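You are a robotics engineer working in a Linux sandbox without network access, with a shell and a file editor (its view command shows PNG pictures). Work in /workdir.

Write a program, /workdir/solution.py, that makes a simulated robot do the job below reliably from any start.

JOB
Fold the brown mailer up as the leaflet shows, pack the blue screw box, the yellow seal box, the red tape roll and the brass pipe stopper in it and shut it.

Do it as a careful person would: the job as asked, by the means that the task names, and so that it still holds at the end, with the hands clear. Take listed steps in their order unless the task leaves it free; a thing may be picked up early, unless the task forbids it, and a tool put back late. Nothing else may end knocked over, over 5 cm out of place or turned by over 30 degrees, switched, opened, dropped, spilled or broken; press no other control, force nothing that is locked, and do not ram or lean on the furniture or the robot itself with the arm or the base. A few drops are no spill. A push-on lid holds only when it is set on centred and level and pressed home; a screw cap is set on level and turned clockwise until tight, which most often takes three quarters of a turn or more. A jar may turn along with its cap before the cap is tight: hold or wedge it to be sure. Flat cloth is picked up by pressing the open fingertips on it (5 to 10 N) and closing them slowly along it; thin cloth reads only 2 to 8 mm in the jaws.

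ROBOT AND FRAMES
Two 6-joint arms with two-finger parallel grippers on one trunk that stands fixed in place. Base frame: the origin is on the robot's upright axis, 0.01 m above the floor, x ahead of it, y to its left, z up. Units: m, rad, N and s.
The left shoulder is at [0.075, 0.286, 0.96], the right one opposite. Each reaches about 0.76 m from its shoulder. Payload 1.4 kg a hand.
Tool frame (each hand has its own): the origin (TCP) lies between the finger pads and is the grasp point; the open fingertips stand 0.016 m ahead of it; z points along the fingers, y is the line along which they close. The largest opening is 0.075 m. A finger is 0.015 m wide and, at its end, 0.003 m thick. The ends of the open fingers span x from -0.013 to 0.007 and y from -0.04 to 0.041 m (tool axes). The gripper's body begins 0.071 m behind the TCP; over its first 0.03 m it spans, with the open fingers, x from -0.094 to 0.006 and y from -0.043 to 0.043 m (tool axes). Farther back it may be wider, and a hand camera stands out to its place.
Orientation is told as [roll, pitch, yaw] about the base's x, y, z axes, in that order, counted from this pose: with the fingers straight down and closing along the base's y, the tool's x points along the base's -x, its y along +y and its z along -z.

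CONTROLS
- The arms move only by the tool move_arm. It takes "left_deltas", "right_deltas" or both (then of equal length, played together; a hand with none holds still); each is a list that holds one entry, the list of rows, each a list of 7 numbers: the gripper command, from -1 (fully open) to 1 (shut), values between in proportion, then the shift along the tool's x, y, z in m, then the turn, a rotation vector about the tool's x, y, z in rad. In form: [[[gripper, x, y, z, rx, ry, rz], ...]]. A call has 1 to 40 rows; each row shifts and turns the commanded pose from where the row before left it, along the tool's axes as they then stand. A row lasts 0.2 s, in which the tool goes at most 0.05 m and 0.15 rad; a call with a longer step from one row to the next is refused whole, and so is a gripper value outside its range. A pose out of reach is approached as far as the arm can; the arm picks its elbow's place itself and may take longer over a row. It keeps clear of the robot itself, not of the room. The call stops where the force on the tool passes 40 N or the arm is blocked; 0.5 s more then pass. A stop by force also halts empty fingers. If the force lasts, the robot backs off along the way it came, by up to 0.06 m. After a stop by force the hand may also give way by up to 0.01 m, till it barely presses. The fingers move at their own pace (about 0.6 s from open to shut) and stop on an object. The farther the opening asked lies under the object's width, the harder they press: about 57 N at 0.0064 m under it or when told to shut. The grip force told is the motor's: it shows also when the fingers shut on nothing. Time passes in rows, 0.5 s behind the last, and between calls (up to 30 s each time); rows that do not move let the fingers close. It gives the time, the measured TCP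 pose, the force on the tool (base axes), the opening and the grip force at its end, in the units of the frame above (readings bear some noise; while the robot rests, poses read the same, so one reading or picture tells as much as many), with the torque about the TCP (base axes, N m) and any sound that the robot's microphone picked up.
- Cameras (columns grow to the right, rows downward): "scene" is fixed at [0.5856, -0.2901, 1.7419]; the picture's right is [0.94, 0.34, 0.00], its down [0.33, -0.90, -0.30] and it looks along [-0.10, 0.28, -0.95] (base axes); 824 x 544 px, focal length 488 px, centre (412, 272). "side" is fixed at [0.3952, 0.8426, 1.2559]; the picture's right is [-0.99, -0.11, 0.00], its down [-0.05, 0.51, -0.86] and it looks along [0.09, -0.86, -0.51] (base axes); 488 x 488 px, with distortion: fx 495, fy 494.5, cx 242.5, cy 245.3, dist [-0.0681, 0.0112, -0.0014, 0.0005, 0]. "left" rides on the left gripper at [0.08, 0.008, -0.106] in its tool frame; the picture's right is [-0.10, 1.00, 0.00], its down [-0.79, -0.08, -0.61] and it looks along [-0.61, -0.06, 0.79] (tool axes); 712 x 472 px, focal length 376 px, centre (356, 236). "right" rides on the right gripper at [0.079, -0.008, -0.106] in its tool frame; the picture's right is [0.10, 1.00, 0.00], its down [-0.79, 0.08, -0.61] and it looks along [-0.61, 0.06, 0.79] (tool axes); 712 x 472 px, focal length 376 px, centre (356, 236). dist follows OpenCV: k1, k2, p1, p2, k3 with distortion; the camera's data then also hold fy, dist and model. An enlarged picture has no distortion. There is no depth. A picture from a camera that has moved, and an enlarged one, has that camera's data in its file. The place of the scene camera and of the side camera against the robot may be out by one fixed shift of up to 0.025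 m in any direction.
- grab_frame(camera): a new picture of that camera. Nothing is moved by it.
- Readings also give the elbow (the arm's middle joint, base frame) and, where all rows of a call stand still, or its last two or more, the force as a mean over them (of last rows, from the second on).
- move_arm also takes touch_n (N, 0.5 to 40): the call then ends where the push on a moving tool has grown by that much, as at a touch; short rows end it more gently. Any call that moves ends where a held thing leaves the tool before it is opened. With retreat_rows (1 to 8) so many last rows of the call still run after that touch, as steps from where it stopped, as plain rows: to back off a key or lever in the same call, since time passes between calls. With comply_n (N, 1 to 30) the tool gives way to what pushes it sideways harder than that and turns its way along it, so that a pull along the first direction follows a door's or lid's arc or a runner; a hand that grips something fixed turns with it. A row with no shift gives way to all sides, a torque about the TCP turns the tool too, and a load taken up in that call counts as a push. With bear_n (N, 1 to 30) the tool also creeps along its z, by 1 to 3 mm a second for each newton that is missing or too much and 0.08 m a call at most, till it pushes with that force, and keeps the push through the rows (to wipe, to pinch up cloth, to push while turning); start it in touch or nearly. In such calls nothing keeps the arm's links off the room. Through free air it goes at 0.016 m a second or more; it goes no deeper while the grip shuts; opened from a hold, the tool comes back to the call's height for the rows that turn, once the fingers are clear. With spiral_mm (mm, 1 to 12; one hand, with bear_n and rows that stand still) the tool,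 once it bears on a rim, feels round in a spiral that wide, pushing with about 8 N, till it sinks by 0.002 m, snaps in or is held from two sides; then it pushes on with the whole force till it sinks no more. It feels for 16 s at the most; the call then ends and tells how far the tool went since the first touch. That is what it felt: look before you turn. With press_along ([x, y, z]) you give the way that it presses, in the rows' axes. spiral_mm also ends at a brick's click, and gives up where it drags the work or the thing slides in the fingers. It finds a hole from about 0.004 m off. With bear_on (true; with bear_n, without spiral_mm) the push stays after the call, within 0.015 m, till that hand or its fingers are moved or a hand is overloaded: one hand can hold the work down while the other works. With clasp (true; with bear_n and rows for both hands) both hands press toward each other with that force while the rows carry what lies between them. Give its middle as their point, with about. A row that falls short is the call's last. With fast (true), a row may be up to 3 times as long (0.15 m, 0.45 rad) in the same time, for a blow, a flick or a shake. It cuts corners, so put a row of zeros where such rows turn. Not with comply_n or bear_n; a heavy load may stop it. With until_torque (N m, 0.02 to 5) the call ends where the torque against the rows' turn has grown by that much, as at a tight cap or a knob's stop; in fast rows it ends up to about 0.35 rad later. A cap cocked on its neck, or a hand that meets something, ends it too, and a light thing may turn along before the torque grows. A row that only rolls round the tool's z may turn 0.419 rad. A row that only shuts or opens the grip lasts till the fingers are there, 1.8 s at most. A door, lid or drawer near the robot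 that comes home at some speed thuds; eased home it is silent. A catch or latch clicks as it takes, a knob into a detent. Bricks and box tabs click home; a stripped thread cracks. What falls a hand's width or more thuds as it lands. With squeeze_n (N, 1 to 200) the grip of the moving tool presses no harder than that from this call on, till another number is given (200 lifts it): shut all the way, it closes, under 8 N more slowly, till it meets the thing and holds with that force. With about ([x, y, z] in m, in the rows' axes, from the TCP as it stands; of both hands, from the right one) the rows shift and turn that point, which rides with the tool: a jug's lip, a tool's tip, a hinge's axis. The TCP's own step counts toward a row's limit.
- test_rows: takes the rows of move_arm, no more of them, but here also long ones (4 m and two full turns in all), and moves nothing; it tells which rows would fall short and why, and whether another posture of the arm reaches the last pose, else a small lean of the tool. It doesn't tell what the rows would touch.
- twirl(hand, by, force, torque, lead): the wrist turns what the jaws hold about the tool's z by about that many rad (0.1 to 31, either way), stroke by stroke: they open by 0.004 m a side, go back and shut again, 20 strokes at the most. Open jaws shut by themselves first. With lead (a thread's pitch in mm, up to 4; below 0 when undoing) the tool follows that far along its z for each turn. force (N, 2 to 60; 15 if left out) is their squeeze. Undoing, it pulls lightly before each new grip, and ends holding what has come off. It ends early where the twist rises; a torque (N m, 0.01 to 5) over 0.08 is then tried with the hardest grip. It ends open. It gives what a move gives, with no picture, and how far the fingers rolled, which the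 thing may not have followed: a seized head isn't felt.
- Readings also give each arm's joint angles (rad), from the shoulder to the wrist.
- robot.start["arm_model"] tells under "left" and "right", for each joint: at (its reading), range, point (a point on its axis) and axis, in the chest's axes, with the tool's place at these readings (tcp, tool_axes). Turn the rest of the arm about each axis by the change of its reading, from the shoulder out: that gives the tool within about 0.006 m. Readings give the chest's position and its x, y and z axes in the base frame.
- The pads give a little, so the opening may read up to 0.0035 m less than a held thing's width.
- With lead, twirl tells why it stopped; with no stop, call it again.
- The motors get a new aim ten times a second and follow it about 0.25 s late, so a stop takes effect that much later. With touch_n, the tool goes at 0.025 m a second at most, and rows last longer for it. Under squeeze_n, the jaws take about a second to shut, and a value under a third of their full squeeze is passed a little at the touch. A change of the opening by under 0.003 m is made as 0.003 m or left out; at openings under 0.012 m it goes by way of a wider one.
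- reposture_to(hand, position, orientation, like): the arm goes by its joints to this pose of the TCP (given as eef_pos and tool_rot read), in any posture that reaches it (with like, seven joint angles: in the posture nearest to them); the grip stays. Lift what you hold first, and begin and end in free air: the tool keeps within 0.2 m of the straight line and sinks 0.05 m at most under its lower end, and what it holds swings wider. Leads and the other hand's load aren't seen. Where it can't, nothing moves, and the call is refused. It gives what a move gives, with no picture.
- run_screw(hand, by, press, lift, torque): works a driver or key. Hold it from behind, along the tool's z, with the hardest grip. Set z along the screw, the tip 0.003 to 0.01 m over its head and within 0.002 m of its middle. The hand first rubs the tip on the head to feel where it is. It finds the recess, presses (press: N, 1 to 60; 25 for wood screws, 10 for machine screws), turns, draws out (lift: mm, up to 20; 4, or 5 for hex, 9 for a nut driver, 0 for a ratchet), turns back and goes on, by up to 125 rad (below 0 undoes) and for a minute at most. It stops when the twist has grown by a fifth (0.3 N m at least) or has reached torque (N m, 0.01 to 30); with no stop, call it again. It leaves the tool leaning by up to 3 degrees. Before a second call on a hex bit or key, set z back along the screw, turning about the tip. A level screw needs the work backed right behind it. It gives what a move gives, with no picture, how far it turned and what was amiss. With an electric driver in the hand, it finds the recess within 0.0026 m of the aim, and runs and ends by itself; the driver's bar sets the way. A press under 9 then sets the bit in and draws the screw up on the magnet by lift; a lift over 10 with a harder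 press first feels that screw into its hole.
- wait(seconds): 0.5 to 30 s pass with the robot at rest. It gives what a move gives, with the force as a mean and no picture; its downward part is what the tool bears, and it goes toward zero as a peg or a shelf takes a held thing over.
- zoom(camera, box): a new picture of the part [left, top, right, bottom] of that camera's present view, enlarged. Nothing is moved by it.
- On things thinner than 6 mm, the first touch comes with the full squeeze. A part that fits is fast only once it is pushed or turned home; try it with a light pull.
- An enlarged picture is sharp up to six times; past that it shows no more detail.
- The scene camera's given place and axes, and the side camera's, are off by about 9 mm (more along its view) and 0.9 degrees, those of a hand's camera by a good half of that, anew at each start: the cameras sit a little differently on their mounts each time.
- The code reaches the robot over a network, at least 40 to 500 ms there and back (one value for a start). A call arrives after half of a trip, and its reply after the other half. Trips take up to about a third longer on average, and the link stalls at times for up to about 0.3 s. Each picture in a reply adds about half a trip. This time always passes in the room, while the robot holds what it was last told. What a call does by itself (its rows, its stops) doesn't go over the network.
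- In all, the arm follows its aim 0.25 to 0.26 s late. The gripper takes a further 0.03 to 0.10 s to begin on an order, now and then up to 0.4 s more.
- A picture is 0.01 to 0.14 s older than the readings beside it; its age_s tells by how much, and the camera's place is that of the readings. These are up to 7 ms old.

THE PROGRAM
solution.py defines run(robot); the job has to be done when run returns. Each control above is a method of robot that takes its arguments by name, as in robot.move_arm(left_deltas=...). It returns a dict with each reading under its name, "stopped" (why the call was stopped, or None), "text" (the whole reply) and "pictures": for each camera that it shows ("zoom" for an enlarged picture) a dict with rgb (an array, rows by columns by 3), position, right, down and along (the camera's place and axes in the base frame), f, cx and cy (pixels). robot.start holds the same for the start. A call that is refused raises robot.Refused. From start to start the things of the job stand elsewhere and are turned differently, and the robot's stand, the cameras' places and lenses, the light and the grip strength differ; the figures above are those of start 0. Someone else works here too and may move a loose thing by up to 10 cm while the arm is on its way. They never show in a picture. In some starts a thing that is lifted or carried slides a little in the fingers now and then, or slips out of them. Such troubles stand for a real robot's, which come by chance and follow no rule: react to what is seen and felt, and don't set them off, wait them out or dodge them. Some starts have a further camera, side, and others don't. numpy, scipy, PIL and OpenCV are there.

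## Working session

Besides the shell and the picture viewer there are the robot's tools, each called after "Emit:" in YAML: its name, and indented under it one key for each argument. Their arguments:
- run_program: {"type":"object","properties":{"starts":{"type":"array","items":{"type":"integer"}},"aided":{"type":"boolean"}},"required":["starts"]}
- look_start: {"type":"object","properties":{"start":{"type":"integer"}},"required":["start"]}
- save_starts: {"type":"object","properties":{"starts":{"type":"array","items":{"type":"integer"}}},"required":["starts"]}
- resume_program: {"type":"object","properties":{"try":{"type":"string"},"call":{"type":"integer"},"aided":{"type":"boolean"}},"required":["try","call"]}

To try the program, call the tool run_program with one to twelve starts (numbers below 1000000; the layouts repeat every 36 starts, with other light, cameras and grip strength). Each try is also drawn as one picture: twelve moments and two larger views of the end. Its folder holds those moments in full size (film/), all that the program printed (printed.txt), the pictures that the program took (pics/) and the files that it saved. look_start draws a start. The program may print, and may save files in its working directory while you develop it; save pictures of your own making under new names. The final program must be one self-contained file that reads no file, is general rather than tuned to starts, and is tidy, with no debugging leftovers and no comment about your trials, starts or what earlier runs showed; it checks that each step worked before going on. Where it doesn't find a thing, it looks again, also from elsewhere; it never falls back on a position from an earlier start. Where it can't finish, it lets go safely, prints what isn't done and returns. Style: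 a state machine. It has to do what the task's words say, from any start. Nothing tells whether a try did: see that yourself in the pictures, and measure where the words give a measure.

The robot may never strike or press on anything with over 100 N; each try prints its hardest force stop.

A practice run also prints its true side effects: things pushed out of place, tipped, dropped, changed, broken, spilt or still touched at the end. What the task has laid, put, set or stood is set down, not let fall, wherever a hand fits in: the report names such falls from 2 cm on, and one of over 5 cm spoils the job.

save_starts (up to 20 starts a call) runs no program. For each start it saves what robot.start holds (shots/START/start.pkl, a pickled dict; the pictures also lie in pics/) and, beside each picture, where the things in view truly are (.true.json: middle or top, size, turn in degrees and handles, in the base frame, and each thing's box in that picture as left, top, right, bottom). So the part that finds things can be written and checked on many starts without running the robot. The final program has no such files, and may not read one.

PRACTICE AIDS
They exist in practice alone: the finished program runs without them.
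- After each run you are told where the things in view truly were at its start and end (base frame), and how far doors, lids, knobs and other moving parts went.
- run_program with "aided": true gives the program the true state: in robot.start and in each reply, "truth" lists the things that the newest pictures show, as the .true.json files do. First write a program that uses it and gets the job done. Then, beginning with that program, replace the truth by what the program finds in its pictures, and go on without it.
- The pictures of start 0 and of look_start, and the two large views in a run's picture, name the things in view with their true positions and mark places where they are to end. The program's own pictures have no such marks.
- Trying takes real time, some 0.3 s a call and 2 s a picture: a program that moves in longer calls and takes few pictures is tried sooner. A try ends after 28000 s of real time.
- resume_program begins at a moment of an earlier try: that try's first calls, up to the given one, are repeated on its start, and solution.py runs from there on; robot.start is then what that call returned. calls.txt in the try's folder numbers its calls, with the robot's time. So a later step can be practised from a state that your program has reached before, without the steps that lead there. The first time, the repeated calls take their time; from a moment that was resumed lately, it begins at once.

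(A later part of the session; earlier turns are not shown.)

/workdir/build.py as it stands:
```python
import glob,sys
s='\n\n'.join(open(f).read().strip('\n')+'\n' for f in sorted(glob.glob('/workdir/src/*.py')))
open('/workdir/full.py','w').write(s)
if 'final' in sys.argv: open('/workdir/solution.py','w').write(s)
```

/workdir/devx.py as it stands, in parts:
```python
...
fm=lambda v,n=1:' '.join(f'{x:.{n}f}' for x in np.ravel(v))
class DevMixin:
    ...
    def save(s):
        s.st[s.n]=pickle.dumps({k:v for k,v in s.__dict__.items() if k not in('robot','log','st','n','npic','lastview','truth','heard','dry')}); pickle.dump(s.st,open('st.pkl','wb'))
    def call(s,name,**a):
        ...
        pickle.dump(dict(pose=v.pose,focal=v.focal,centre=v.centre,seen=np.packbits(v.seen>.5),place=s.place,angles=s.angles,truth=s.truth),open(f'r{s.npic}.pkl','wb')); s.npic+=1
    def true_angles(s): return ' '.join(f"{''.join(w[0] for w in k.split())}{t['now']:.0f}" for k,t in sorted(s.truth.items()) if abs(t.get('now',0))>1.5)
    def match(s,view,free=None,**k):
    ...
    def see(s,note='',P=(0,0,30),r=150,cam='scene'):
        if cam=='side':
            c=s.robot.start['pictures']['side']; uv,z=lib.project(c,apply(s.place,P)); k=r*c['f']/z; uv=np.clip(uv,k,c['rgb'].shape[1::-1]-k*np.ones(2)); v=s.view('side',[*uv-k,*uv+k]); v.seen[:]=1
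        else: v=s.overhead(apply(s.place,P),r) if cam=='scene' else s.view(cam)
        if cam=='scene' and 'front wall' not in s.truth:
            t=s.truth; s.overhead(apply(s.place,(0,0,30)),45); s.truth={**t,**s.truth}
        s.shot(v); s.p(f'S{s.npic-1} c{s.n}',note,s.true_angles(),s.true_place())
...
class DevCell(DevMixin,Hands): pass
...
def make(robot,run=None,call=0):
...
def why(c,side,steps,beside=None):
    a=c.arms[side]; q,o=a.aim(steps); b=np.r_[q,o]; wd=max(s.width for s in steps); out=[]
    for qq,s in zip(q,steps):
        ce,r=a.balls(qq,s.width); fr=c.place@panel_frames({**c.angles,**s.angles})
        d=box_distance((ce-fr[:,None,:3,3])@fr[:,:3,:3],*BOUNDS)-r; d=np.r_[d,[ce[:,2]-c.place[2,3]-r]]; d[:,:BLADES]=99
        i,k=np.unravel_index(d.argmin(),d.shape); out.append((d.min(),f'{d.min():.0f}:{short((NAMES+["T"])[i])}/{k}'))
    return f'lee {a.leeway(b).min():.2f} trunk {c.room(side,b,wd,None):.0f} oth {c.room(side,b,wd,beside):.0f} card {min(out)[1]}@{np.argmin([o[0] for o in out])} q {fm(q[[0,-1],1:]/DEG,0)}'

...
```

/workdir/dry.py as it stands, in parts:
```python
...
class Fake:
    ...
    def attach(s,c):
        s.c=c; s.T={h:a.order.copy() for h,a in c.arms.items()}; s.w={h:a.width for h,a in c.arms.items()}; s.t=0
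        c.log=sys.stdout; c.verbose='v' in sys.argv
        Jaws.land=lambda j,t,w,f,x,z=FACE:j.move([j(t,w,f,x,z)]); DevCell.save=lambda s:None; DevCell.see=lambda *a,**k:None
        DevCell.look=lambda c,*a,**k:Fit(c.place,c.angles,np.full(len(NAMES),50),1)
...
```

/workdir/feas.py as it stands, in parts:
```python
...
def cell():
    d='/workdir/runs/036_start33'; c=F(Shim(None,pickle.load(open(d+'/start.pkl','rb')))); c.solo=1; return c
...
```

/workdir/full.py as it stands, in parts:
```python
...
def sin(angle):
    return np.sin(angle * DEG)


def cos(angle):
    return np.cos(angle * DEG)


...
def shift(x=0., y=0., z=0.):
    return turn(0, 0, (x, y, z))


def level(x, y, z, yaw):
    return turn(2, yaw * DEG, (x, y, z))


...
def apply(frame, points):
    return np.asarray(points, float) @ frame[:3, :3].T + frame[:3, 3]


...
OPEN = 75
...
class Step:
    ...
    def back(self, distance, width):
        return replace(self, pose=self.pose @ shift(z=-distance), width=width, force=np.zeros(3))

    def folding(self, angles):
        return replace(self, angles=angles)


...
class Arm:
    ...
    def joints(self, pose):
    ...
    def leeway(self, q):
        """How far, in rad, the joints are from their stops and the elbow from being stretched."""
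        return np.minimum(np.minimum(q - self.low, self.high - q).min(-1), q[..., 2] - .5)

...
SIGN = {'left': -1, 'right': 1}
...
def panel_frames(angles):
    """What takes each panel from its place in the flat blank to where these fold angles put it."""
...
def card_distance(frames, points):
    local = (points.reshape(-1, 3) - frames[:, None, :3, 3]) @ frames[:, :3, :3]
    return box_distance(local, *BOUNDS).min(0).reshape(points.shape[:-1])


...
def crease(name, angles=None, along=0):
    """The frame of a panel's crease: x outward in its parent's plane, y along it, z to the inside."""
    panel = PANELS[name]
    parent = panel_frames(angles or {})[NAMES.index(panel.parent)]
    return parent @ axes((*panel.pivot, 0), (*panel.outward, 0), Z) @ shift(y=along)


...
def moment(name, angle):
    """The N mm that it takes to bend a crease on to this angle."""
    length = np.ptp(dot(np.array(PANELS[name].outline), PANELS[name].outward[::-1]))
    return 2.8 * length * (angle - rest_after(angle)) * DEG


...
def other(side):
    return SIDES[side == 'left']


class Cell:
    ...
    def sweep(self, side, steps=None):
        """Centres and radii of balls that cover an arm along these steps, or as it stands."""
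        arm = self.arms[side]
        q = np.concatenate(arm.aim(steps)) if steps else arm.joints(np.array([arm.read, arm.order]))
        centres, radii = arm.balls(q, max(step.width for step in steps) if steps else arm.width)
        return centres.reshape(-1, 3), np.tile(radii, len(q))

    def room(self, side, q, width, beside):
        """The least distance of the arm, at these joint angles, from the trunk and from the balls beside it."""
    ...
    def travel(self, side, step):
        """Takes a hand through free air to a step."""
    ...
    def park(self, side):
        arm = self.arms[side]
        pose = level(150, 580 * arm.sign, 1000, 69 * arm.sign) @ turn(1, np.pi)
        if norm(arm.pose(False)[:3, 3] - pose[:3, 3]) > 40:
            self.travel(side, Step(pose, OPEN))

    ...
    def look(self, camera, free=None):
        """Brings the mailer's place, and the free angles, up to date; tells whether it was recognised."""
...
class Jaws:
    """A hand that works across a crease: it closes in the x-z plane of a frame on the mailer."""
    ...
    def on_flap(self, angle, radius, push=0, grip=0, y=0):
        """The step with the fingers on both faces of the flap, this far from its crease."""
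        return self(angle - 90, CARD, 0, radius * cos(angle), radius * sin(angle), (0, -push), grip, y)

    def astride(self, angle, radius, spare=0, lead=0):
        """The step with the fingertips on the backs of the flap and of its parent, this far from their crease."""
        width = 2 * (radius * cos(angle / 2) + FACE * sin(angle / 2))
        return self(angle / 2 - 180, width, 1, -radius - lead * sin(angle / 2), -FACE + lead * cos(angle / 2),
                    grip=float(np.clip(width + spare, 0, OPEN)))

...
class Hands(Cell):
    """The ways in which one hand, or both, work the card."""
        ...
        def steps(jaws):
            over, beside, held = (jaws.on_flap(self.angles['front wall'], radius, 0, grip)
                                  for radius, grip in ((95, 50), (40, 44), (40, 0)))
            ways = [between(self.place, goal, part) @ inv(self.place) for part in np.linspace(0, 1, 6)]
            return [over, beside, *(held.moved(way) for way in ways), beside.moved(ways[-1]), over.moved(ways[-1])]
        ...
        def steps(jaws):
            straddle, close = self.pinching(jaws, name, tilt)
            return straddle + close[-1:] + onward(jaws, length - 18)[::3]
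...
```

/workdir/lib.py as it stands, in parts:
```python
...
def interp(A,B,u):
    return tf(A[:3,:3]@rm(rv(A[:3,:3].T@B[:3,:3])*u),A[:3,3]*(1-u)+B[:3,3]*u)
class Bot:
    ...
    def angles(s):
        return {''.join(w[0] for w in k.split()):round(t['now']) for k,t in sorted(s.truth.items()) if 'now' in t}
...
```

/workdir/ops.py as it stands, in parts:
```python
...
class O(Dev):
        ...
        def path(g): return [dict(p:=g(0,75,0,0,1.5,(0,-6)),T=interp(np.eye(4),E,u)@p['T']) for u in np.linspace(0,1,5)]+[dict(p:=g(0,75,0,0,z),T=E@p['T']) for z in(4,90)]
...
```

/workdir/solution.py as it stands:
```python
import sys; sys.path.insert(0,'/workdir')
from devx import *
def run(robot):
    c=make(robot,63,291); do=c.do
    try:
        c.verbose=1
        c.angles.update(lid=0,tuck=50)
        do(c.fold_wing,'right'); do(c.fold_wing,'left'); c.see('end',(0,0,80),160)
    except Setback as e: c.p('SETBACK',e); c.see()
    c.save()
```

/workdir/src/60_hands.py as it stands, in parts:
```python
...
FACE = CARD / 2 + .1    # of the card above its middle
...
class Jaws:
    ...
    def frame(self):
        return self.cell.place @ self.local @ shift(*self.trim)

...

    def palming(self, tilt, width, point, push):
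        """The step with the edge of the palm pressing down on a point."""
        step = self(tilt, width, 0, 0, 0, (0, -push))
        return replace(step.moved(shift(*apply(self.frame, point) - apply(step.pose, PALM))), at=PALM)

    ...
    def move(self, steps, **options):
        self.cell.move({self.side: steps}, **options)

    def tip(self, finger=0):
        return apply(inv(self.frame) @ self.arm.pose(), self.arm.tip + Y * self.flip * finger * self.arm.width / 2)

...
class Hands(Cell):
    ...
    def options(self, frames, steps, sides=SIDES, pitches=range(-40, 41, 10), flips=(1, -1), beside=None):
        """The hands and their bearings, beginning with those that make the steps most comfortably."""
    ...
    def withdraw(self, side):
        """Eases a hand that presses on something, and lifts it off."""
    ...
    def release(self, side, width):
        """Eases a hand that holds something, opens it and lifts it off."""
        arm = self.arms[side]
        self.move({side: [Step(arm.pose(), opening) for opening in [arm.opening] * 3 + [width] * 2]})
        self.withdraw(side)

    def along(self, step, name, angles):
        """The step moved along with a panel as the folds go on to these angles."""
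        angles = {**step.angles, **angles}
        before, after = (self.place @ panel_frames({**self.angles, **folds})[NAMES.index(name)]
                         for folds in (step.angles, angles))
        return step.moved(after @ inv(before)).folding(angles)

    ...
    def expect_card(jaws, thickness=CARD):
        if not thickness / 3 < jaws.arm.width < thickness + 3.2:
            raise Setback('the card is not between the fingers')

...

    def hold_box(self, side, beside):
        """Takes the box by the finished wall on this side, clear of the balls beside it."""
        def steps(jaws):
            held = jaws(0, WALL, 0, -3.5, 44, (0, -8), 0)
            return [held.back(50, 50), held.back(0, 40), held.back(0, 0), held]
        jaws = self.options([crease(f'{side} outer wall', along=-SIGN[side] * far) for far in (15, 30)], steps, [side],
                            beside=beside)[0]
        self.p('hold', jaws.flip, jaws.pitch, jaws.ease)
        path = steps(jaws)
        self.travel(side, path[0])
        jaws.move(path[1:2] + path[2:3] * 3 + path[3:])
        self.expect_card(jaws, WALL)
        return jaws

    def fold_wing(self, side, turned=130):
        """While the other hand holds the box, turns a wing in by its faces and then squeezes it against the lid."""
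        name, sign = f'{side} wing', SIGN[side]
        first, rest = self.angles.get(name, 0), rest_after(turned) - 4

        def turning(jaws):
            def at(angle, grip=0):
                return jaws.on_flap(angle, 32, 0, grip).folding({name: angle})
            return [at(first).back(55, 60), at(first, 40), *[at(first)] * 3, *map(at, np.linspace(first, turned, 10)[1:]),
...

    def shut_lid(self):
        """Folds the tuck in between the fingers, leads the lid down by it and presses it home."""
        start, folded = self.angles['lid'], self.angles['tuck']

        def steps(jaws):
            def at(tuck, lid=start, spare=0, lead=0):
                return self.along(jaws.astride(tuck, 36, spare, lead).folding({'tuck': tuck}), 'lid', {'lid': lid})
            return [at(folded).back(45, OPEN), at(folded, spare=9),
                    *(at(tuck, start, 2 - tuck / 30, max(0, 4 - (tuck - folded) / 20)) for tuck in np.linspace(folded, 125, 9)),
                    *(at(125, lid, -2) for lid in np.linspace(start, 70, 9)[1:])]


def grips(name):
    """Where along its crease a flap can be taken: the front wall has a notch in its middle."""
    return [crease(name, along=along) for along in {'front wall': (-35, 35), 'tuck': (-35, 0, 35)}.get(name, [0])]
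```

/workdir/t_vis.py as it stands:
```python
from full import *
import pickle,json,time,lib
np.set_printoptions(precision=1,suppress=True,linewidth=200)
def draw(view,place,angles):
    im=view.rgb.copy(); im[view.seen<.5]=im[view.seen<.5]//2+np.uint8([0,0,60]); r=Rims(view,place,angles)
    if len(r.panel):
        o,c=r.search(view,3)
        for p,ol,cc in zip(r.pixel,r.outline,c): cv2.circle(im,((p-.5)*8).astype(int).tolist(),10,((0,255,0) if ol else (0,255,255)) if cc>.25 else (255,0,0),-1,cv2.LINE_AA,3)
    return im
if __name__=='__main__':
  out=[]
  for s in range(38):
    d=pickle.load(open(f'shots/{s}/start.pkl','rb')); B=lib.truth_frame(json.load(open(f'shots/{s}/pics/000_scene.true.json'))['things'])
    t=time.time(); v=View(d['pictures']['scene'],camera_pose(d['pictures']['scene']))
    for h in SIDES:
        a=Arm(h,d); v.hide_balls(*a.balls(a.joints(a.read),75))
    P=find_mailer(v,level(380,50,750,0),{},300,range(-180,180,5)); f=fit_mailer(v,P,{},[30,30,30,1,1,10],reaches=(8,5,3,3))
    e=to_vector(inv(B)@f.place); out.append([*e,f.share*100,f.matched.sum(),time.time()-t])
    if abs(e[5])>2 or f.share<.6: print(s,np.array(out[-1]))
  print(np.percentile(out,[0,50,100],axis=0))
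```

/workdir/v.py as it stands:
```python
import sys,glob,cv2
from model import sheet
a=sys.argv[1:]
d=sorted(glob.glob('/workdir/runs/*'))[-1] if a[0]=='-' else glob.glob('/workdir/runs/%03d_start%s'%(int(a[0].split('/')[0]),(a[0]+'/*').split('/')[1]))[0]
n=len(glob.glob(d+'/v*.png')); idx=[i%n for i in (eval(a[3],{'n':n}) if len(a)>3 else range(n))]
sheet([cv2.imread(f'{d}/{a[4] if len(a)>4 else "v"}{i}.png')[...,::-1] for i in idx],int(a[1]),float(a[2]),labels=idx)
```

```bash
cd /workdir && cat > fz.py <<'E'
"""fast reach tables: tab(name, frames, steps, side(s), pitches, flips, angles, xs, ys, yaws)"""
from feas import *
B={f'{s} {n}':90 for s in SIDES for n in('back ear','front ear','outer wall','wall top','inner wall')}|{'front wall':89,'back wall':90,'tuck':50,'lid':0}
def tab(name,frames,steps,sides,pitches,flips,angles,xs=(260,300,340,380,420,460),ys=(-120,-60,0,60,120,180),yaws=(-60,-90,-120)):
    c=cell(); c.angles=dict(angles); c.place=level(380,0,752,-90); opts=[]
    for h,fr,fl,p in product(sides,frames,flips,pitches):
        st=steps(Jaws(c,h,fr,fl,p)); a=c.arms[h]; cl=99
        for s in st:
            half=np.r_[FINGER+[0,s.width/2,0,0],[(x,y,-76,12) for x in(-3,-30,-60,-87) for y in(10,32)]]
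            b=np.r_[np.stack([half,half*[1,-1,1,1]],1).reshape(-1,4),rod((-44,0,-105),(-44,0,-170),30,4),rod((0,0,-125),(60,0,-125),8,4),[(89,0,-118,24)]][BLADES:]
            P=apply(s.pose,b[:,:3]); cl=min(cl,(np.minimum(card_distance(c.place@panel_frames({**c.angles,**s.angles}),P),P[:,2]-752)-b[:,3]).min())
        if cl>0: opts.append((h,fl,p,np.array([inv(c.place)@s.pose for s in st]),max(s.width for s in st)))
    print(name,'ys',ys,'yaws',yaws,len(opts))
    for x in xs:
        out=[]
        for yaw in yaws:
            for y in ys:
                best=(-1,)
                for h,fl,p,T,w in opts:
                    a=c.arms[h]; q=a.joints(level(x,y,752,yaw)@T); e=a.leeway(q).min()
                    if e>max(0,best[0]): best=max(best,(min(e,c.room(h,q,w,None)/150),h,fl,p))
                out.append('       .' if best[0]<0 else f"{min(99,best[0]*100):02.0f}{best[1][0] if best[2]<0 else best[1][0].upper()}{best[3]:<5}")
            out.append('|')
        print(x,''.join(out),flush=True)
E
cat > /tmp/t.py <<'E'
import sys; sys.path.insert(0,'/workdir')
from fz import *
n='right wing'
for top in (114,130):
  tab(f'turn {top}',[crease(n,B)],lambda j:[j.on_flap(0,32).back(55,60)]+[j.on_flap(a,32).folding({n:a}) for a in np.linspace(0,top,7)],['right'],range(-80,1,8),(1,-1),B,ys=(-60,0,60,120))
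tab('V',[crease(n,B)],lambda j:[j.astride(60,40).back(40,75).folding({n:60})]+[j.astride(a,40).folding({n:a}) for a in np.linspace(60,170,5)],['right'],range(-80,1,8),(1,-1),B,ys=(-60,0,60,120))
E
python3 /tmp/t.py
```

```text
turn 114 ys (-60, 0, 60, 120) yaws (-60, -90, -120) 11
260        .       .       .       .|       .       .       .       .|       .       .       .       .|
300        .       .       .       .|       .       .       .       .|       .       .       .       .|
340        .       .       .       .|07r-32  13r-16  13r-16  13r-16  |       .       .       .       .|
380        .       .       .       .|22r-32  36r-24  36r-24  36r-24  |01r-32         .       .       .|
420        .       .       .       .|18r-32  45r-32  54r-32  54r-32  |18r-32  01r-32         .       .|
460        .       .       .       .|06r-32  33r-32  54r-32  50r-32  |30r-32  03r-32         .       .|
turn 130 ys (-60, 0, 60, 120) yaws (-60, -90, -120) 6
260        .       .       .       .|       .       .       .       .|       .       .       .       .|
300        .       .       .       .|       .       .       .       .|       .       .       .       .|
340        .       .       .       .|       .09r-24         .       .|       .       .       .       .|
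380        .       .       .       .|03r-24  28r-24  03r-24         .|       .       .       .       .|
420        .       .       .       .|06r-24  38r-24  11r-24         .|       .       .       .       .|
460        .       .       .       .|       .31r-24  16r-24         .|       .       .       .       .|
V ys (-60, 0, 60, 120) yaws (-60, -90, -120) 15
260        .       .       .       .|       .       .       .       .|06r-48  28r-48  28r-48  28r-48  |
300        .       .       .       .|       .       .       .       .|03r-48  27r-48  44r-48  51r-48  |
340        .       .       .       .|       .       .       .       .|01r-48  22r-48  34r-48  42r-40  |
380        .       .       .       .|       .       .       .       .|       .13r-48  22r-48  27r-48  |
420        .       .       .       .|       .       .       .       .|       .       .06r-48  06r-48  |
460        .       .       .       .|       .       .       .       .|       .       .       .       .|
```

```bash
cd /workdir && python3 - <<'E'
s=open('src/60_hands.py').read()
a=s.index('    def fold_wing(self'); b=s.index('    def shut_lid(self')
new='''    def sweeping(self, jaws, name):
        """The steps in which one fingertip pushes a wing round, till the fingers squeeze it against the lid."""
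        sign, radius = SIGN[name.split()[0]], 38

        def at(angle, share=1., out=0, grip=None):
            push = share * moment(name, angle) / radius
            x = -radius * sin(angle) + 4 * max(0, cos(angle)) - 14 * share * max(0, sin(2 * angle)) * (angle > 0) - FACE
            width = min(OPEN, np.interp(angle, (80, 100, 120), (35, 10, 2)) - x)
            step = jaws(0, width, -1, x, 106, grip=grip, y=-sign * (87 + radius * cos(angle) + out))
            force = [-max(0, cos(angle)), sign * np.interp(angle, (120, 160), (1, 0)) * sin(angle), 0]
            return replace(step, force=jaws.frame[:3, :3] @ force * push, angles={name: max(0, angle)})
        first = self.angles.get(name, 0) - 30
        return [at(first, 0, 25).back(30, OPEN), at(first, 0), *map(at, np.linspace(first + 30, 160, 17)),
                *[at(170, grip=0)] * 3, *(at(angle, (angle - 90) / 80) for angle in range(160, 75, -20)), at(80, 0, 45)]

    def fold_wing(self, side):
        """Folds a wing of the standing lid in while the other hand holds the box."""
        name, sign = f'{side} wing', SIGN[side]
        jaws = self.options([crease('back wall')], lambda jaws: self.sweeping(jaws, name)[::2], [side],
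                            [sign * pitch for pitch in (36, 42, 48)], [sign])[0]
        path = self.sweeping(jaws, name)
        self.p('wing', jaws.pitch, self.why(side, path))
        self.park(side)
        holder = self.hold_box(other(side), self.sweep(side, path))
        self.travel(side, path[0])
        for a, b in ((1, 8), (8, 12), (12, 16), (16, 22), (22, 99)):
            jaws.move(path[a:b], pace=8, spin=4, squeeze=25)
            self.see('sweep', (sign * 50, 20, 90), 130)
        self.angles[name] = 92
        self.release(holder.side, 40)

'''
s=s[:a]+new+s[b:]
open('src/60_hands.py','w').write(s)
t=open('dry.py').read()
t=t.replace("DevCell.save=lambda s:None;","DevCell.expect_card=lambda *a:None; DevCell.save=lambda s:None;")
open('dry.py','w').write(t)
E
python3 build.py
cat > /tmp/t.py <<'E'
import sys; sys.path.insert(0,'/workdir')
from fz import *
n='right wing'
tab('sweep',[crease('back wall')],lambda j:j.cell.sweeping(j,n)[::3],['right'],(36,42,48),(1,),B,ys=(-60,0,60,120,180),yaws=(-30,-50,-70,-90))
for L,T in((0,90),(0,70),(30,70)):
  A=B|{'lid':L,'tuck':T,'left wing':92,'right wing':92}
  def steps(j):
    at=lambda t,l=L:j.cell.along(j.astride(t,36).folding({'tuck':t}),'lid',{'lid':l})
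    return [at(T).back(45,75),at(T),at(125),at(125,45),at(125,70)]
  tab(f'tuck {L} {T}',[crease('tuck',A)],steps,['left'],range(-40,41,10),(1,-1),A,ys=(-60,0,60,120,180),yaws=(-10,-30,-50,-70))
E
python3 /tmp/t.py
```

```text
sweep ys (-60, 0, 60, 120, 180) yaws (-30, -50, -70, -90) 3
260        .       .       .       .       .|       .       .       .       .       .|33R36   42R36   27R48   09R42          .|34R48   03R48          .       .       .|
300        .       .       .       .       .|       .       .       .       .       .|22R36   32R36   34R48   16R42   03R36   |36R48   08R48          .       .       .|
340        .       .       .       .       .|       .       .       .       .       .|08R36   18R36   25R36   22R48   09R36   |38R48   13R48          .       .       .|
380        .       .       .       .       .|       .       .       .       .       .|       .       .       .       .       .|39R48   16R48          .       .       .|
420        .       .       .       .       .|       .       .       .       .       .|       .       .       .       .       .|34R36   19R48   03R36          .       .|
460        .       .       .       .       .|       .       .       .       .       .|       .       .       .       .       .|18R36   22R48   06R36          .       .|
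tuck 0 90 ys (-60, 0, 60, 120, 180) yaws (-10, -30, -50, -70) 18
260        .       .       .09L-10  13L0    |       .03L-10  08L0    06L0    05L-10  |       .       .       .       .       .|       .       .       .       .       .|
300        .       .       .09L-10  11L0    |       .03L-10  09L-10  09L-10  02L-10  |05L-10  01L-10         .       .       .|       .       .       .       .       .|
340        .       .09L-20  18L-10  23L-10  |       .02L-20  14L-10  10L-10  02L-20  |04L-20  04L-20  04L-20  03L-40  03L-40  |16L-40  16L-40  06L-40         .       .|
380        .18L-40  23L-30  33L-20  33L-20  |18L-30  24L-20  24L-20  24L-20  18L-30  |30L-40  30L-40  30L-40  30L-40  07L-40  |20L-40  06L-40         .       .       .|
420        .45L-40  45L-40  50L-30  51L-20  |44L-40  44L-30  44L-30  44L-30  44L-40  |57L-40  57L-40  51L-40  25L-40         .|       .       .       .       .       .|
460        .37L-40  59L-40  65L-30  67L-30  |58L-40  67L-40  66L-30  59L-40  55L-40  |59L-40  57L-40  37L-40  11L-40         .|       .       .       .       .       .|
tuck 0 70 ys (-60, 0, 60, 120, 180) yaws (-10, -30, -50, -70) 18
260        .       .       .09L-10  09L-10  |       .03L-10  07L0    05L-10         .|       .       .       .       .       .|       .       .       .       .       .|
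300        .       .       .09L-10  09L-10  |       .03L-10  09L-10  02L-10         .|       .       .       .       .       .|       .       .       .       .       .|
340        .       .09L-20  18L-10  15L-10  |       .02L-20  12L-10  02L-20         .|04L-20  03L-40  03L-40  03L-40         .|16L-40         .       .       .       .|
380        .18L-40  23L-30  33L-20  33L-20  |18L-30  24L-20  24L-20  18L-30  17L-40  |30L-40  30L-40  30L-40  09L-40         .|       .       .       .       .       .|
420        .45L-40  45L-40  50L-30  49L-30  |44L-40  44L-30  44L-30  43L-40  42L-40  |47L-40  43L-40  30L-40         .       .|       .       .       .       .       .|
460        .37L-40  59L-40  61L-40  51L-40  |58L-40  58L-40  50L-30  44L-40  42L-40  |46L-40  43L-40  11L-40         .       .|       .       .       .       .       .|
tuck 30 70 ys (-60, 0, 60, 120, 180) yaws (-10, -30, -50, -70) 18
260        .       .       .09L-10  17L0    |       .03L-10  08L0    14L0    14L0    |       .       .       .       .       .|       .       .       .       .       .|
300        .       .       .09L-10  21L0    |       .03L-10  09L-10  17L0    17L0    |09L-10  09L-10  11L0    10L0    09L-10  |       .       .       .       .       .|
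340        .       .09L-20  18L-10  23L-10  |       .02L-20  14L-10  20L0    15L0    |13L-10  13L-10  13L-10  13L-10  13L-10  |19L-30  19L-30  19L-30  19L-30  11L-30  |
380        .18L-40  23L-30  33L-20  38L-10  |18L-30  24L-20  33L-10  34L-10  29L-10  |30L-40  30L-40  30L-40  30L-40  27L-20  |44L-30  42L-30  41L-40  25L-30  13L-30  |
420        .45L-40  45L-40  50L-30  59L-20  |44L-40  44L-30  49L-20  49L-20  47L-20  |57L-40  57L-40  57L-40  53L-40  40L-30  |59L-40  59L-40  49L-40  34L-40  17L-40  |
460        .37L-40  59L-40  65L-30  68L-30  |58L-40  67L-40  71L-40  71L-30  71L-40  |69L-40  74L-40  77L-40  64L-40  48L-40  |43L-40  46L-40  36L-40  22L-40  12l-40  |
```

```bash
cd /workdir && cat > solution.py <<'E'
import sys; sys.path.insert(0,'/workdir')
from devx import *
def run(robot):
    c=make(robot,63,291); do=c.do
    try:
        c.verbose=0
        c.angles.update(lid=0,tuck=50)
        do(c.tow,level(400,0,c.height,-90)); c.verbose=1
        do(c.fold_wing,'right'); c.look('scene'); do(c.fold_wing,'left'); c.see('end',(0,0,80),160)
    except Setback as e: c.p('SETBACK',e); c.see()
    c.save()
E
python3 dry.py
```

```text
== 291 tow
choose left -1 0 35 -56 0 ease 0.39
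== 295 fold_wing right
wing 42 lee 0.17 trunk 103 oth 103 card 11:l/16@19 q 41 84 57 48 86 36 98 45 48 91
hold 1 -30 0.24548079564695593
== 305 fold_wing left
wing -42 lee 0.17 trunk 103 oth 103 card 11:l/17@19 q 41 84 57 48 86 36 98 45 48 91
hold -1 40 -0.04313872156592644
dry ok 316 1
```

```bash
cd /workdir && python3 - <<'E'
s=open('src/60_hands.py').read()
a=s.index('    def hold_box(self'); b=s.index('    def sweeping(self')
new='''    def hold_box(self, side, beside):
        """Takes the box by its front wall with this hand, clear of the balls beside it."""
        def steps(jaws):
            return [jaws.on_flap(90, *part) for part in ((95, 0, 50), (40, 0, 44), (40, 0, 0), (40, 10, 0))]
        jaws = self.options(grips('front wall'), steps, [side], range(-20, 21, 10), beside=beside)[0]
        self.p('hold', jaws.local[:3, 3], jaws.flip, jaws.pitch, jaws.ease)
        path = steps(jaws)
        self.travel(side, path[0])
        jaws.move(path[1:2] + path[2:3] * 3 + path[3:])
        self.expect_card(jaws)
        return jaws

'''
s=s[:a]+new+s[b:]
open('src/60_hands.py','w').write(s)
E
python3 build.py; python3 dry.py
```

```text
== 291 tow
choose left -1 0 35 -56 0 ease 0.39
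== 295 fold_wing right
wing 42 lee 0.17 trunk 103 oth 103 card 11:l/16@19 q 41 84 57 48 86 36 98 45 48 91
hold [-35.  -56.5   0. ] -1 20 0.09434001233768555
== 305 fold_wing left
wing -42 lee 0.17 trunk 103 oth 103 card 11:l/17@19 q 41 84 57 48 86 36 98 45 48 91
hold [ 35.  -56.5   0. ] 1 -20 0.09434001233768555
dry ok 316 1
```

Emit:
resume_program:
  try: "063_start33"
  call: 291
  aided: true

```text
start 33: the program ran to its end; ended at 791 s after 37 calls; force stops 0; side effects: none; picture: runs/067_start33/film.png
truly, at the start (base frame, m): brown mailer middle [0.355, 0.037, 0.753], turned -67.0 degrees; blue screw box middle [0.567, -0.235, 0.764], turned 122.0 degrees; brown mailer inside top [0.359, 0.039, 0.755], turned -67.0 degrees; yellow seal box middle [0.546, -0.317, 0.764], turned 122.0 degrees; red tape roll middle [0.655, -0.261, 0.764], turned 118.0 degrees; brass pipe stopper middle [0.627, -0.192, 0.766], turned 118.0 degrees; brown mailer front wall middle [0.274, 0.002, 0.753], turned to 0.0 degrees (shut 90.0, open 0.0); brown mailer left front ear middle [0.23, 0.109, 0.753], turned to -0.0 degrees (shut 90.0, open 0.0); brown mailer left outer wall middle [0.306, 0.153, 0.753], turned to -0.0 degrees (shut 90.0, open 0.0); brown mailer left wall top middle [0.292, 0.186, 0.753], turned to 0.0 degrees (shut 90.0, open 0.0); brown mailer right front ear middle [0.32, -0.103, 0.753], turned to -0.0 degrees (shut 90.0, open 0.0); brown mailer back wall middle [0.438, 0.072, 0.753], turned to -0.0 degrees (shut 90.0, open 0.0); brown mailer left inner wall middle [0.279, 0.219, 0.753], turned to 0.0 degrees (shut 90.0, open 0.0); brown mailer left back ear middle [0.391, 0.177, 0.753], turned to 0.0 degrees (shut 90.0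, open 0.0); brown mailer right outer wall middle [0.405, -0.079, 0.753], turned to -0.0 degrees (shut 90.0, open 0.0); brown mailer right inner wall middle [0.432, -0.145, 0.753], turned to 0.0 degrees (shut 90.0, open 0.0)
truly, at the end (base frame, m): brown mailer middle [0.403, 0.0, 0.753], turned -92.0 degrees; blue screw box middle [0.567, -0.235, 0.764], turned 122.0 degrees; brown mailer inside top [0.407, 0.0, 0.755], turned -92.0 degrees; yellow seal box middle [0.546, -0.317, 0.764], turned 122.0 degrees; red tape roll middle [0.655, -0.261, 0.764], turned 118.0 degrees; brass pipe stopper middle [0.627, -0.192, 0.766], turned 118.0 degrees; brown mailer left lid wing middle [0.459, 0.105, 0.873], turned to 1.3 degrees (shut 90.0, open 0.0); brown mailer left wall top middle [0.406, 0.091, 0.818], turned to 89.2 degrees (shut 90.0, open 0.0); brown mailer right lid wing middle [0.429, -0.082, 0.873], turned to 90.1 degrees (shut 90.0, open 0.0); brown mailer tuck flap middle [0.431, -0.001, 0.946], turned to 50.0 degrees (shut 90.0, open 0.0); brown mailer left back ear middle [0.437, 0.089, 0.784], turned to 89.5 degrees (shut 90.0, open 0.0); brown mailer left outer wall middle [0.406, 0.094, 0.786], turned to 89.6 degrees (shut 90.0, open 0.0); brown mailer right wall top middle [0.4, -0.09, 0.818], turned to 90.2 degrees (shut 90.0, open 0.0); brown mailer left inner wall middle [0.406, 0.087, 0.787], turned to 90.2 degrees (shut 90.0, open 0.0); brown mailer lid middle [0.456, -0.001, 0.873], turned to 1.2 degrees (shut 90.0, open 0.0); brown mailer front wall middle [0.346, 0.002, 0.786], turned to 89.7 degrees (shut 90.0, open 0.0)
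truly, parts that move: brown mailer front wall turns from 90 (shut) to 0 (open) degrees: 0 at the start, 0 to 91.2 on the way, 89.7 at the end; brown mailer left front ear turns from 90 (shut) to 0 (open) degrees: -0 at the start, -0 to -0 on the way, -0 at the end; brown mailer left outer wall turns from 90 (shut) to 0 (open) degrees: -0 at the start, -0 to 89.6 on the way, 89.6 at the end; brown mailer left wall top turns from 90 (shut) to 0 (open) degrees: 0 at the start, 0 to 89.4 on the way, 89.2 at the end; brown mailer right front ear turns from 90 (shut) to 0 (open) degrees: -0 at the start, -0 to 89.5 on the way, 89.5 at the end; brown mailer back wall turns from 90 (shut) to 0 (open) degrees: -0 at the start, -0 to 91.2 on the way, 89.6 at the end; brown mailer left inner wall turns from 90 (shut) to 0 (open) degrees: 0 at the start, 0 to 90.2 on the way, 90.2 at the end; brown mailer left back ear turns from 90 (shut) to 0 (open) degrees: 0 at the start, 0 to 89.5 on the way, 89.5 at the end
```

```bash
cd /workdir && python3 - <<'E'
t=open('devx.py').read()
t=t.replace("if abs(t.get('now',0))>1.5)","if abs(t.get('now',0))>1.5 and (abs(t.get('now',0)-90)>1.6 or 'lid' in k or 'tuck' in k))")
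open('devx.py','w').write(t)
E
./lg 150 | sed -E 's/ [lr]?(fe|be|ow|wt|iw|fw|bw)(89|90|91)//g'; python3 v.py - 3 0.5 "[0,1,2,3,4,n-1]" r
```

```text
#### 067_start33
== 291 tow
choose left -1 0 35 -56 0 ease 0.39
== 295 fold_wing right
wing 42 lee 0.17 trunk 103 oth 103 card 11:l/16@19 q 41 84 57 48 86 36 98 45 48 91
hold [-35.  -56.5   0. ] -1 20 0.09434001233768555
 c297 hold_box in 1.4 -1.8 39.4 out 4.1 39.5 a0.8 w2.7 F 0 -2 14
 c299 fold_wing in -45.7 -108.5 113.8 out 29.2 113.4 a-0.3 w74.9 F 3 -2 0
S0 c300 sweep l7 rlw55 @0 3 -0 y-1 t1
 c301 fold_wing in -41.8 -79.2 119.4 out 20.5 119.6 a0.2 w62.3 F 2 -1 -0
S1 c302 sweep rlw102 tf50 @-1 3 -2 y-1 t0
 c303 fold_wing in -34.7 -55.4 120.3 out -2.0 120.5 a0.3 w32.7 F -1 -2 0
S2 c304 sweep rlw137 tf50 @-1 3 -2 y-1 t0
 c305 fold_wing in -9.8 -48.3 116.1 out -3.0 116.2 a0.2 w6.8 F -1 -2 2
S3 c306 sweep rlw172 tf50 @-1 3 -2 y-1 t0
 c307 fold_wing in -38.6 -137.3 113.9 out 33.6 114.4 a0.4 w72.2 F -1 -0 0
S4 c308 sweep rlw90 @-1 3 -2 y-1 t0
V5 c311 0.67/435 d -0 -5 0 -1 | rlw90 tf50
== 311 fold_wing left
wing -42 lee 0.18 trunk 103 oth 103 card 11:l/17@19 q 41 84 58 48 86 36 98 46 48 90
hold [ 35.  -56.5   0. ] 1 -20 0.11971551234713189
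 c314 hold_box in -0.9 -1.3 47.4 out 1.8 47.4 a-0.3 w2.7 F 0 0 14
 c316 fold_wing in -53.5 107.8 108.9 out 20.8 104.3 a-3.5 w74.5 F 0 1 1
S6 c317 sweep @2 8 -1 y-1 t1
 c318 fold_wing in -44.8 78.4 113.4 out 19.7 111.6 a-1.6 w64.6 F 0 0 -0
S7 c319 sweep @2 8 -1 y-1 t1
 c320 fold_wing in -34.8 54.6 113.5 out -2.1 113.1 a-0.6 w32.7 F -1 -0 1
S8 c321 sweep l2 tf50 @2 8 -1 y-1 t1
 c322 fold_wing in -1.4 53.7 108.6 out 1.3 108.6 a1.6 w2.7 F 2 7 6
S9 c323 sweep tf50 @2 8 -2 y-1 t0
 c324 fold_wing in -39.6 139.5 105.4 out 32.5 103.9 a-1.2 w72.2 F -0 0 0
S10 c325 sweep rlw90 @2 8 -2 y-1 t0
S11 c328 end rlw90 tf50 @0 8 -2 y-1 t0
```

View /workdir/pics/m.png

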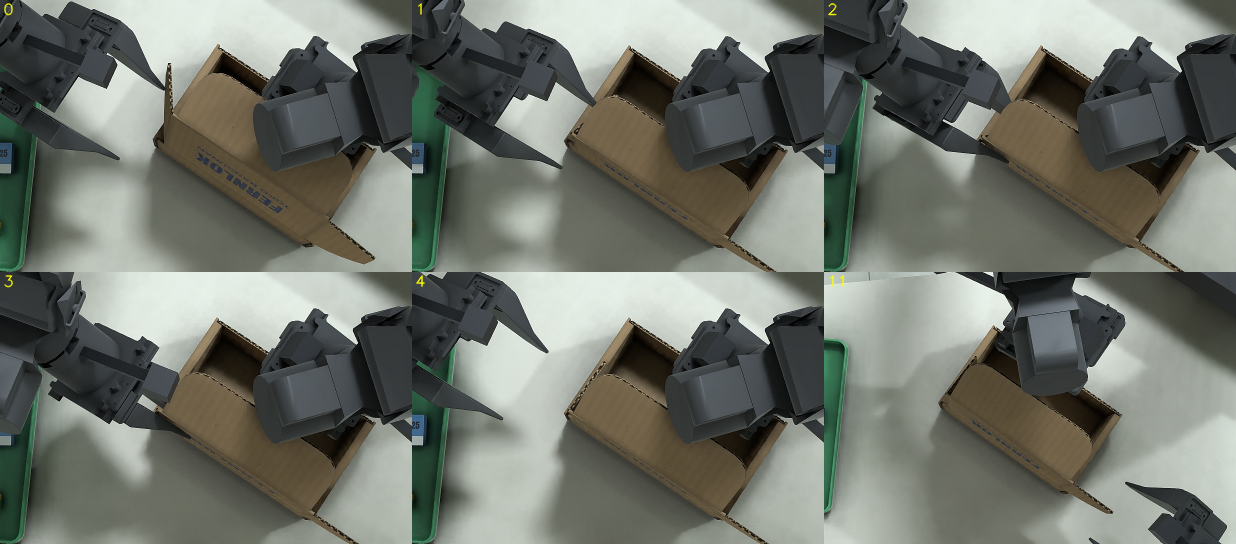

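```bash
cd /workdir && python3 v.py - 3 0.5 "[6,7,9]" r; sed -n 314,318p runs/067_start33/calls.txt | cut -c1-200; cat stt.py; ls runs/067_start33/film
```

```text
314 768.2 s move_arm
315 772.5 s move_arm
316 776.3 s move_arm
317 776.4 s zoom
318 778.2 s move_arm
"""python3 stt.py RUN call... : tips, force of both hands in the mailer frame"""
import sys,glob,pickle
from devx import *
st=pickle.load(open(glob.glob(f'runs/{int(sys.argv[1]):03d}_*')[0]+'/st.pkl','rb'))
for n in map(int,sys.argv[2:]):
    d=pickle.loads(st[n]); P=inv(d['place'])
    print(n,*[f"{h[0]}: tip {fm(apply(P@a.pose(),a.tip))} z {fm((P@a.pose())[:3,2],2)} y {fm((P@a.pose())[:3,1],2)} w{a.width:.1f} F {fm(P[:3,:3]@a.force,0)} |" for h,a in d['arms'].items()])
00_714s.png
01_714s.png
02_714s.png
03_757s.png
04_757s.png
05_757s.png
06_757s.png
07_757s.png
08_757s.png
09_791s.png
10_791s.png
11_791s.png
```

View /workdir/pics/m.png

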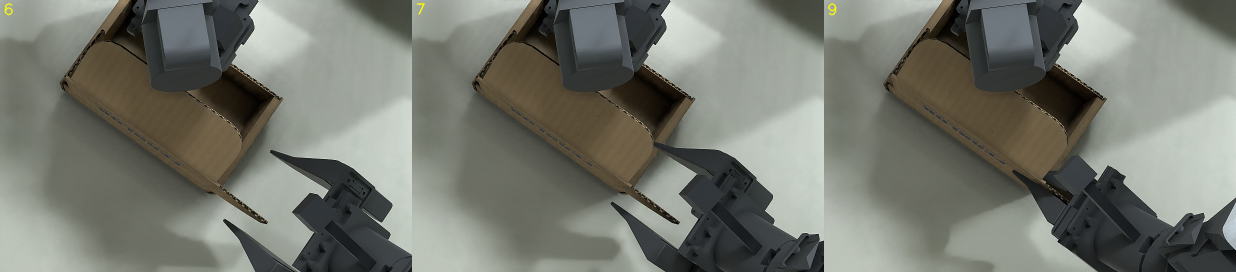

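```bash
cd /workdir && python3 stt.py 67 297 298 299 314 315 316 322; cat runs/067_start33/log.txt | grep "travel err"
```

```text
297 l: tip -36.8 -59.2 39.4 z 0.34 -0.01 -0.94 y 0.00 1.00 -0.01 w2.7 F -2 -0 14 | r: tip 581.2 -243.9 233.6 z 0.01 -0.02 -1.00 y -0.36 0.93 -0.02 w74.9 F -0 1 1 |
298 l: tip -35.4 -60.2 39.3 z 0.34 -0.02 -0.94 y 0.01 1.00 -0.01 w2.7 F -1 -0 12 | r: tip 164.9 83.9 135.8 z -0.67 0.01 -0.74 y -0.00 1.00 0.01 w74.9 F 0 1 0 |
299 l: tip -34.8 -60.3 40.1 z 0.34 -0.02 -0.94 y 0.02 1.00 -0.01 w2.7 F 0 -0 16 | r: tip 108.3 48.2 113.6 z -0.68 -0.01 -0.74 y -0.01 1.00 -0.01 w74.9 F 2 3 0 |
314 l: tip -580.2 -246.4 229.0 z -0.01 -0.01 -1.00 y -0.36 -0.93 0.01 w74.5 F -1 1 -0 | r: tip 33.7 -56.9 47.4 z -0.35 0.01 -0.94 y -0.00 -1.00 -0.00 w2.7 F 0 -0 14 |
315 l: tip -165.6 81.0 126.1 z 0.66 -0.02 -0.75 y -0.01 -1.00 0.02 w74.5 F 0 -2 0 | r: tip 32.5 -57.3 47.6 z -0.35 0.00 -0.94 y -0.00 -1.00 -0.00 w2.7 F -1 0 13 |
316 l: tip -107.4 40.1 106.6 z 0.68 -0.05 -0.73 y -0.01 -1.00 0.06 w74.5 F -1 0 1 | r: tip 32.8 -57.1 47.8 z -0.35 0.01 -0.94 y -0.02 -1.00 -0.00 w2.7 F 1 -1 18 |
322 l: tip -53.7 56.5 108.6 z 0.67 0.01 -0.75 y -0.02 -1.00 -0.03 w2.7 F -7 2 6 | r: tip 32.9 -57.2 47.6 z -0.35 0.01 -0.94 y -0.02 -1.00 -0.00 w2.7 F 1 -0 16 |
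  c292 travel err 2.2 -3.2 3.4 1.1 0.0 0.5
  c298 travel err 3.5 -1.2 -2.6 -0.3 0.2 -0.7
  c312 travel err -3.0 -3.6 -1.6 -0.9 0.2 0.7
  c313 travel err -4.3 1.4 -4.9 0.1 -0.3 0.0
  c315 travel err -4.8 2.2 3.1 -1.0 -0.5 -0.2
```

```bash
cd /workdir
python3 - <<'E'
s=open('src/60_hands.py').read()
a=s.index('    def sweeping(self'); b=s.index('def grips(name)')
new='''    def fold_wing(self, side):
        """Pushes a wing of the standing lid round and squeezes it against the lid, while the other hand holds the box."""
        name, sign, first = f'{side} wing', SIGN[side], self.angles.get(f'{side} wing', 0)

        def steps(jaws):
            return [jaws.sweeping(name, first - 50, 0, 45), jaws.sweeping(name, first - 50, 0, 12),
                    *(jaws.sweeping(name, angle) for angle in np.linspace(first, 160, 17)),
                    *[jaws.sweeping(name, 170, grip=0)] * 3]
        jaws = self.options([crease(name, self.angles, -sign * 22)], lambda jaws: steps(jaws)[::2], [side],
                            [-sign * pitch for pitch in (42, 48, 54)], [sign])[0]
        self.p('wing', jaws.pitch, self.why(side, steps(jaws)))
        self.park(side)
        holder = self.hold_box(other(side), self.sweep(side, steps(jaws)))
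        self.travel(side, steps(jaws)[0])
        jaws.move(steps(jaws)[1:], pace=8, spin=4, squeeze=25)
        self.see('sweep', (sign * 50, 20, 90), 130)
        self.angles[name] = 172
        self.release(holder.side, 40)
        return jaws

    def free_wing(self, jaws):
        name = f'{jaws.side} wing'
        jaws.move([*(jaws.sweeping(name, angle, (angle - 90) / 80) for angle in range(160, 75, -20)),
                   jaws.sweeping(name, 80, 0, 45)], pace=8)
        self.angles[name] = 90

    def shut_lid(self, clamp):
        """While one hand clamps the lid, the other folds the tuck between its fingers; then it leads the lid down by it."""
        first, radius, sign = self.angles.get('tuck', 0), 34, SIGN[clamp.side]

        def folding(jaws):
            return [jaws.sweeping('tuck', first - 50, 0, 45), jaws.sweeping('tuck', first - 50, 0, 12),
                    *(jaws.sweeping('tuck', angle, radius=radius) for angle in np.linspace(first, 100, 10)),
                    *(jaws.astride(angle, radius, spare).folding({'tuck': angle}) for angle, spare in ((120, 3), (135, -1)))]

        def lowering(jaws):
            def at(step, lid, push):
                return replace(self.along(step, 'lid', {'lid': lid}), force=-push * Z)
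            return [*(at(folding(jaws)[-1], lid, 2) for lid in range(0, 71, 10)),
                    *(at(jaws(tilt, width, 1, -radius, -FACE).folding({'tuck': 100}), lid, push) for tilt, width, lid, push in (
                        (-130, 40, 70, 3), (-145, 55, 70, 3), (-160, 70, 72, 4), (-168, 70, 80, 6), (-175, 70, 87, 8), (-178, 70, 91, 14)))]
        jaws = self.options([crease('tuck', self.angles, sign * 25)], lambda jaws: folding(jaws)[::2] + lowering(jaws)[::2],
                            [other(clamp.side)], [-sign * pitch for pitch in (20, 28, 36)], beside=self.sweep(clamp.side))[0]
        self.p('tuck', jaws.flip, jaws.pitch, self.why(jaws.side, folding(jaws) + lowering(jaws), self.sweep(clamp.side)))
        self.travel(jaws.side, folding(jaws)[0])
        jaws.move(folding(jaws)[1:-2], pace=8, spin=4)
        self.see('swept', (0, 20, 120), 130)
        jaws.move(folding(jaws)[-2:], pace=8, spin=4)
        self.see('V', (0, 20, 120), 130)
        self.free_wing(clamp)
        self.park(clamp.side)
        self.see('freed', (0, 20, 120), 130)
        path = lowering(jaws)
        for a, b in ((0, 4), (4, 8), (8, 11), (11, 14)):
            jaws.move(path[a:b], pace=8, spin=4)
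            self.see('lower', (0, 0, 90), 130)
        self.angles.update({'lid': 90, 'tuck': 90})
        self.withdraw(jaws.side)


'''
s=s[:a]+new+s[b:]
s=s.replace('''    def palming(self''','''    def sweeping(self, name, angle, share=1., out=0, grip=None, radius=38):
        """The step with one fingertip pushing the flap's back and the other one closing in behind its parent."""
        push = share * moment(name, angle) / radius
        z = radius * sin(angle) + FACE - 4 * max(0, cos(angle)) + 10 * share * max(0, sin(2 * angle))
        force = push * np.array([-np.interp(angle, (120, 160), (1, 0)) * sin(angle), max(0, cos(angle))])
        return self(-90, min(OPEN, z + np.interp(angle, (0, 80, 100, 120), (120, 35, 10, 2))), -1,
                    radius * cos(angle) + FACE + out, z, force, grip).folding({name: max(0, angle)})

    def palming(self''')
s=s.replace('''        jaws.move(path[1:2] + path[2:3] * 3 + path[3:])
        self.expect_card(jaws)
''','''        jaws.move(path[1:2] + path[2:3] * 3 + path[3:])
        self.expect_card(jaws)
        self.place = self.place @ shift(y=-jaws.tip()[0])
''')
open('src/60_hands.py','w').write(s)
E
cat > solution.py <<'E'
import sys; sys.path.insert(0,'/workdir')
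from devx import *
def run(robot):
    c=make(robot,67,311); do=c.do
    try:
        c.verbose=1; c.angles['lid']=0
        j=do(c.fold_wing,'left'); do(c.shut_lid,j); c.see('end',(0,0,80),160); c.park('right'); c.call('wait',seconds=20); c.see('later',(0,0,60),130)
    except Setback as e: c.p('SETBACK',e); c.see()
    c.save()
E
python3 build.py; python3 dry.py
```

```text
== 311 fold_wing left
wing 48 lee 0.18 trunk 88 oth 88 card 12:l/17@19 q 54 66 63 48 87 37 97 37 49 107
hold [ 35.  -56.5   0. ] 1 -20 0.11971551234713189
== 318 shut_lid
tuck 1 36 lee -0.09 trunk 67 oth 58 card 20:row/19@21 q 41 50 78 55 111 20 132 9 59 122
  lee 0.01 -0.04 -0.06 room 114.0 q 26 18 128 17 60 122
SETBACK the right arm cannot make this move
dry ok 325 1
```

```bash
cd /workdir && cat >> devx.py <<'E'
_opt=Hands.options
def _options(s,frames,steps,*a,**k):
    o=_opt(s,frames,steps,*a,**k)
    if 'o' in sys.argv:
        for j in o[:8]: s.p('   opt',j.side,j.flip,j.pitch,fm(j.local[:3,3],0),why(s,j.side,steps(j),k.get('beside')))
    return o
DevCell.options=_options
E
python3 dry.py o | sed -n '/shut_lid/,$p'
```

```text
== 318 shut_lid
   opt right 1 36 25 63 175 lee -0.08 trunk 89 oth 59 card 21:rlw/19@10 q 41 50 78 55 111 20 131 11 58 122
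   opt right 1 28 25 63 175 lee -0.17 trunk 81 oth 40 card 23:l/18@9 q 48 35 89 63 112 19 126 20 66 123
   opt right -1 36 25 63 175 lee -0.34 trunk 64 oth 39 card 22:l/17@6 q 56 14 95 57 -59 18 119 19 62 -47
   opt right -1 28 25 63 175 lee -0.39 trunk 64 oth 26 card 8:l/17@6 q 56 14 98 65 -59 21 112 28 69 -46
   opt right -1 20 25 63 175 lee -0.44 trunk 63 oth 10 card -3:l/17@6 q 56 14 101 72 -58 25 105 36 76 -45
   opt right 1 20 25 63 175 lee -0.49 trunk 61 oth 21 card 26:l/18@8 q 57 14 103 71 113 19 121 29 73 124
tuck 1 36 lee -0.09 trunk 67 oth 58 card 20:row/19@21 q 41 50 78 55 111 20 132 9 59 122
  lee 0.01 -0.04 -0.06 room 114.0 q 26 18 128 17 60 122
SETBACK the right arm cannot make this move
dry ok 325 1
```

```bash
cd /workdir && python3 - <<'E'
s=open('src/60_hands.py').read()
s=s.replace("min(OPEN, z + np.interp(angle, (0, 80, 100, 120), (120, 35, 10, 2)))","max(6, z + np.interp(angle, (80, 100, 120), (20, 10, 2)))")
s=s.replace("jaws.sweeping('tuck', first - 50, 0, 45), jaws.sweeping('tuck', first - 50, 0, 12)","jaws.sweeping('tuck', first - 45, 0, 25), jaws.sweeping('tuck', first - 45, 0, 8)")
s=s.replace("[-sign * pitch for pitch in (20, 28, 36)], beside","[-sign * pitch for pitch in (28, 36, 44)], beside")
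open('src/60_hands.py','w').write(s)
E
python3 build.py; python3 dry.py o | sed -n '/shut_lid/,$p'
```

```text
== 318 shut_lid
   opt right 1 36 25 63 175 lee -0.08 trunk 89 oth 59 card 21:rlw/19@10 q 32 71 67 56 113 20 131 11 58 122
   opt right 1 44 25 63 175 lee -0.08 trunk 94 oth 71 card 19:rlw/19@10 q 30 79 58 48 113 22 135 2 50 121
   opt right -1 44 25 63 175 lee -0.13 trunk 75 oth 54 card 27:l/17@10 q 35 57 68 50 -57 16 125 10 55 -47
   opt right 1 28 25 63 175 lee -0.17 trunk 81 oth 41 card 23:l/18@9 q 35 62 75 63 113 19 126 20 66 123
   opt right -1 36 25 63 175 lee -0.34 trunk 64 oth 39 card 22:l/17@6 q 42 43 79 58 -57 18 119 19 62 -47
   opt right -1 28 25 63 175 lee -0.39 trunk 64 oth 26 card 8:l/17@6 q 56 14 97 65 -57 21 112 28 69 -46
tuck 1 36 lee -0.09 trunk 67 oth 58 card 20:row/19@21 q 32 71 67 56 113 20 132 9 59 122
  lee 0.01 -0.04 -0.06 room 114.0 q 26 18 128 17 60 122
SETBACK the right arm cannot make this move
dry ok 325 1
```

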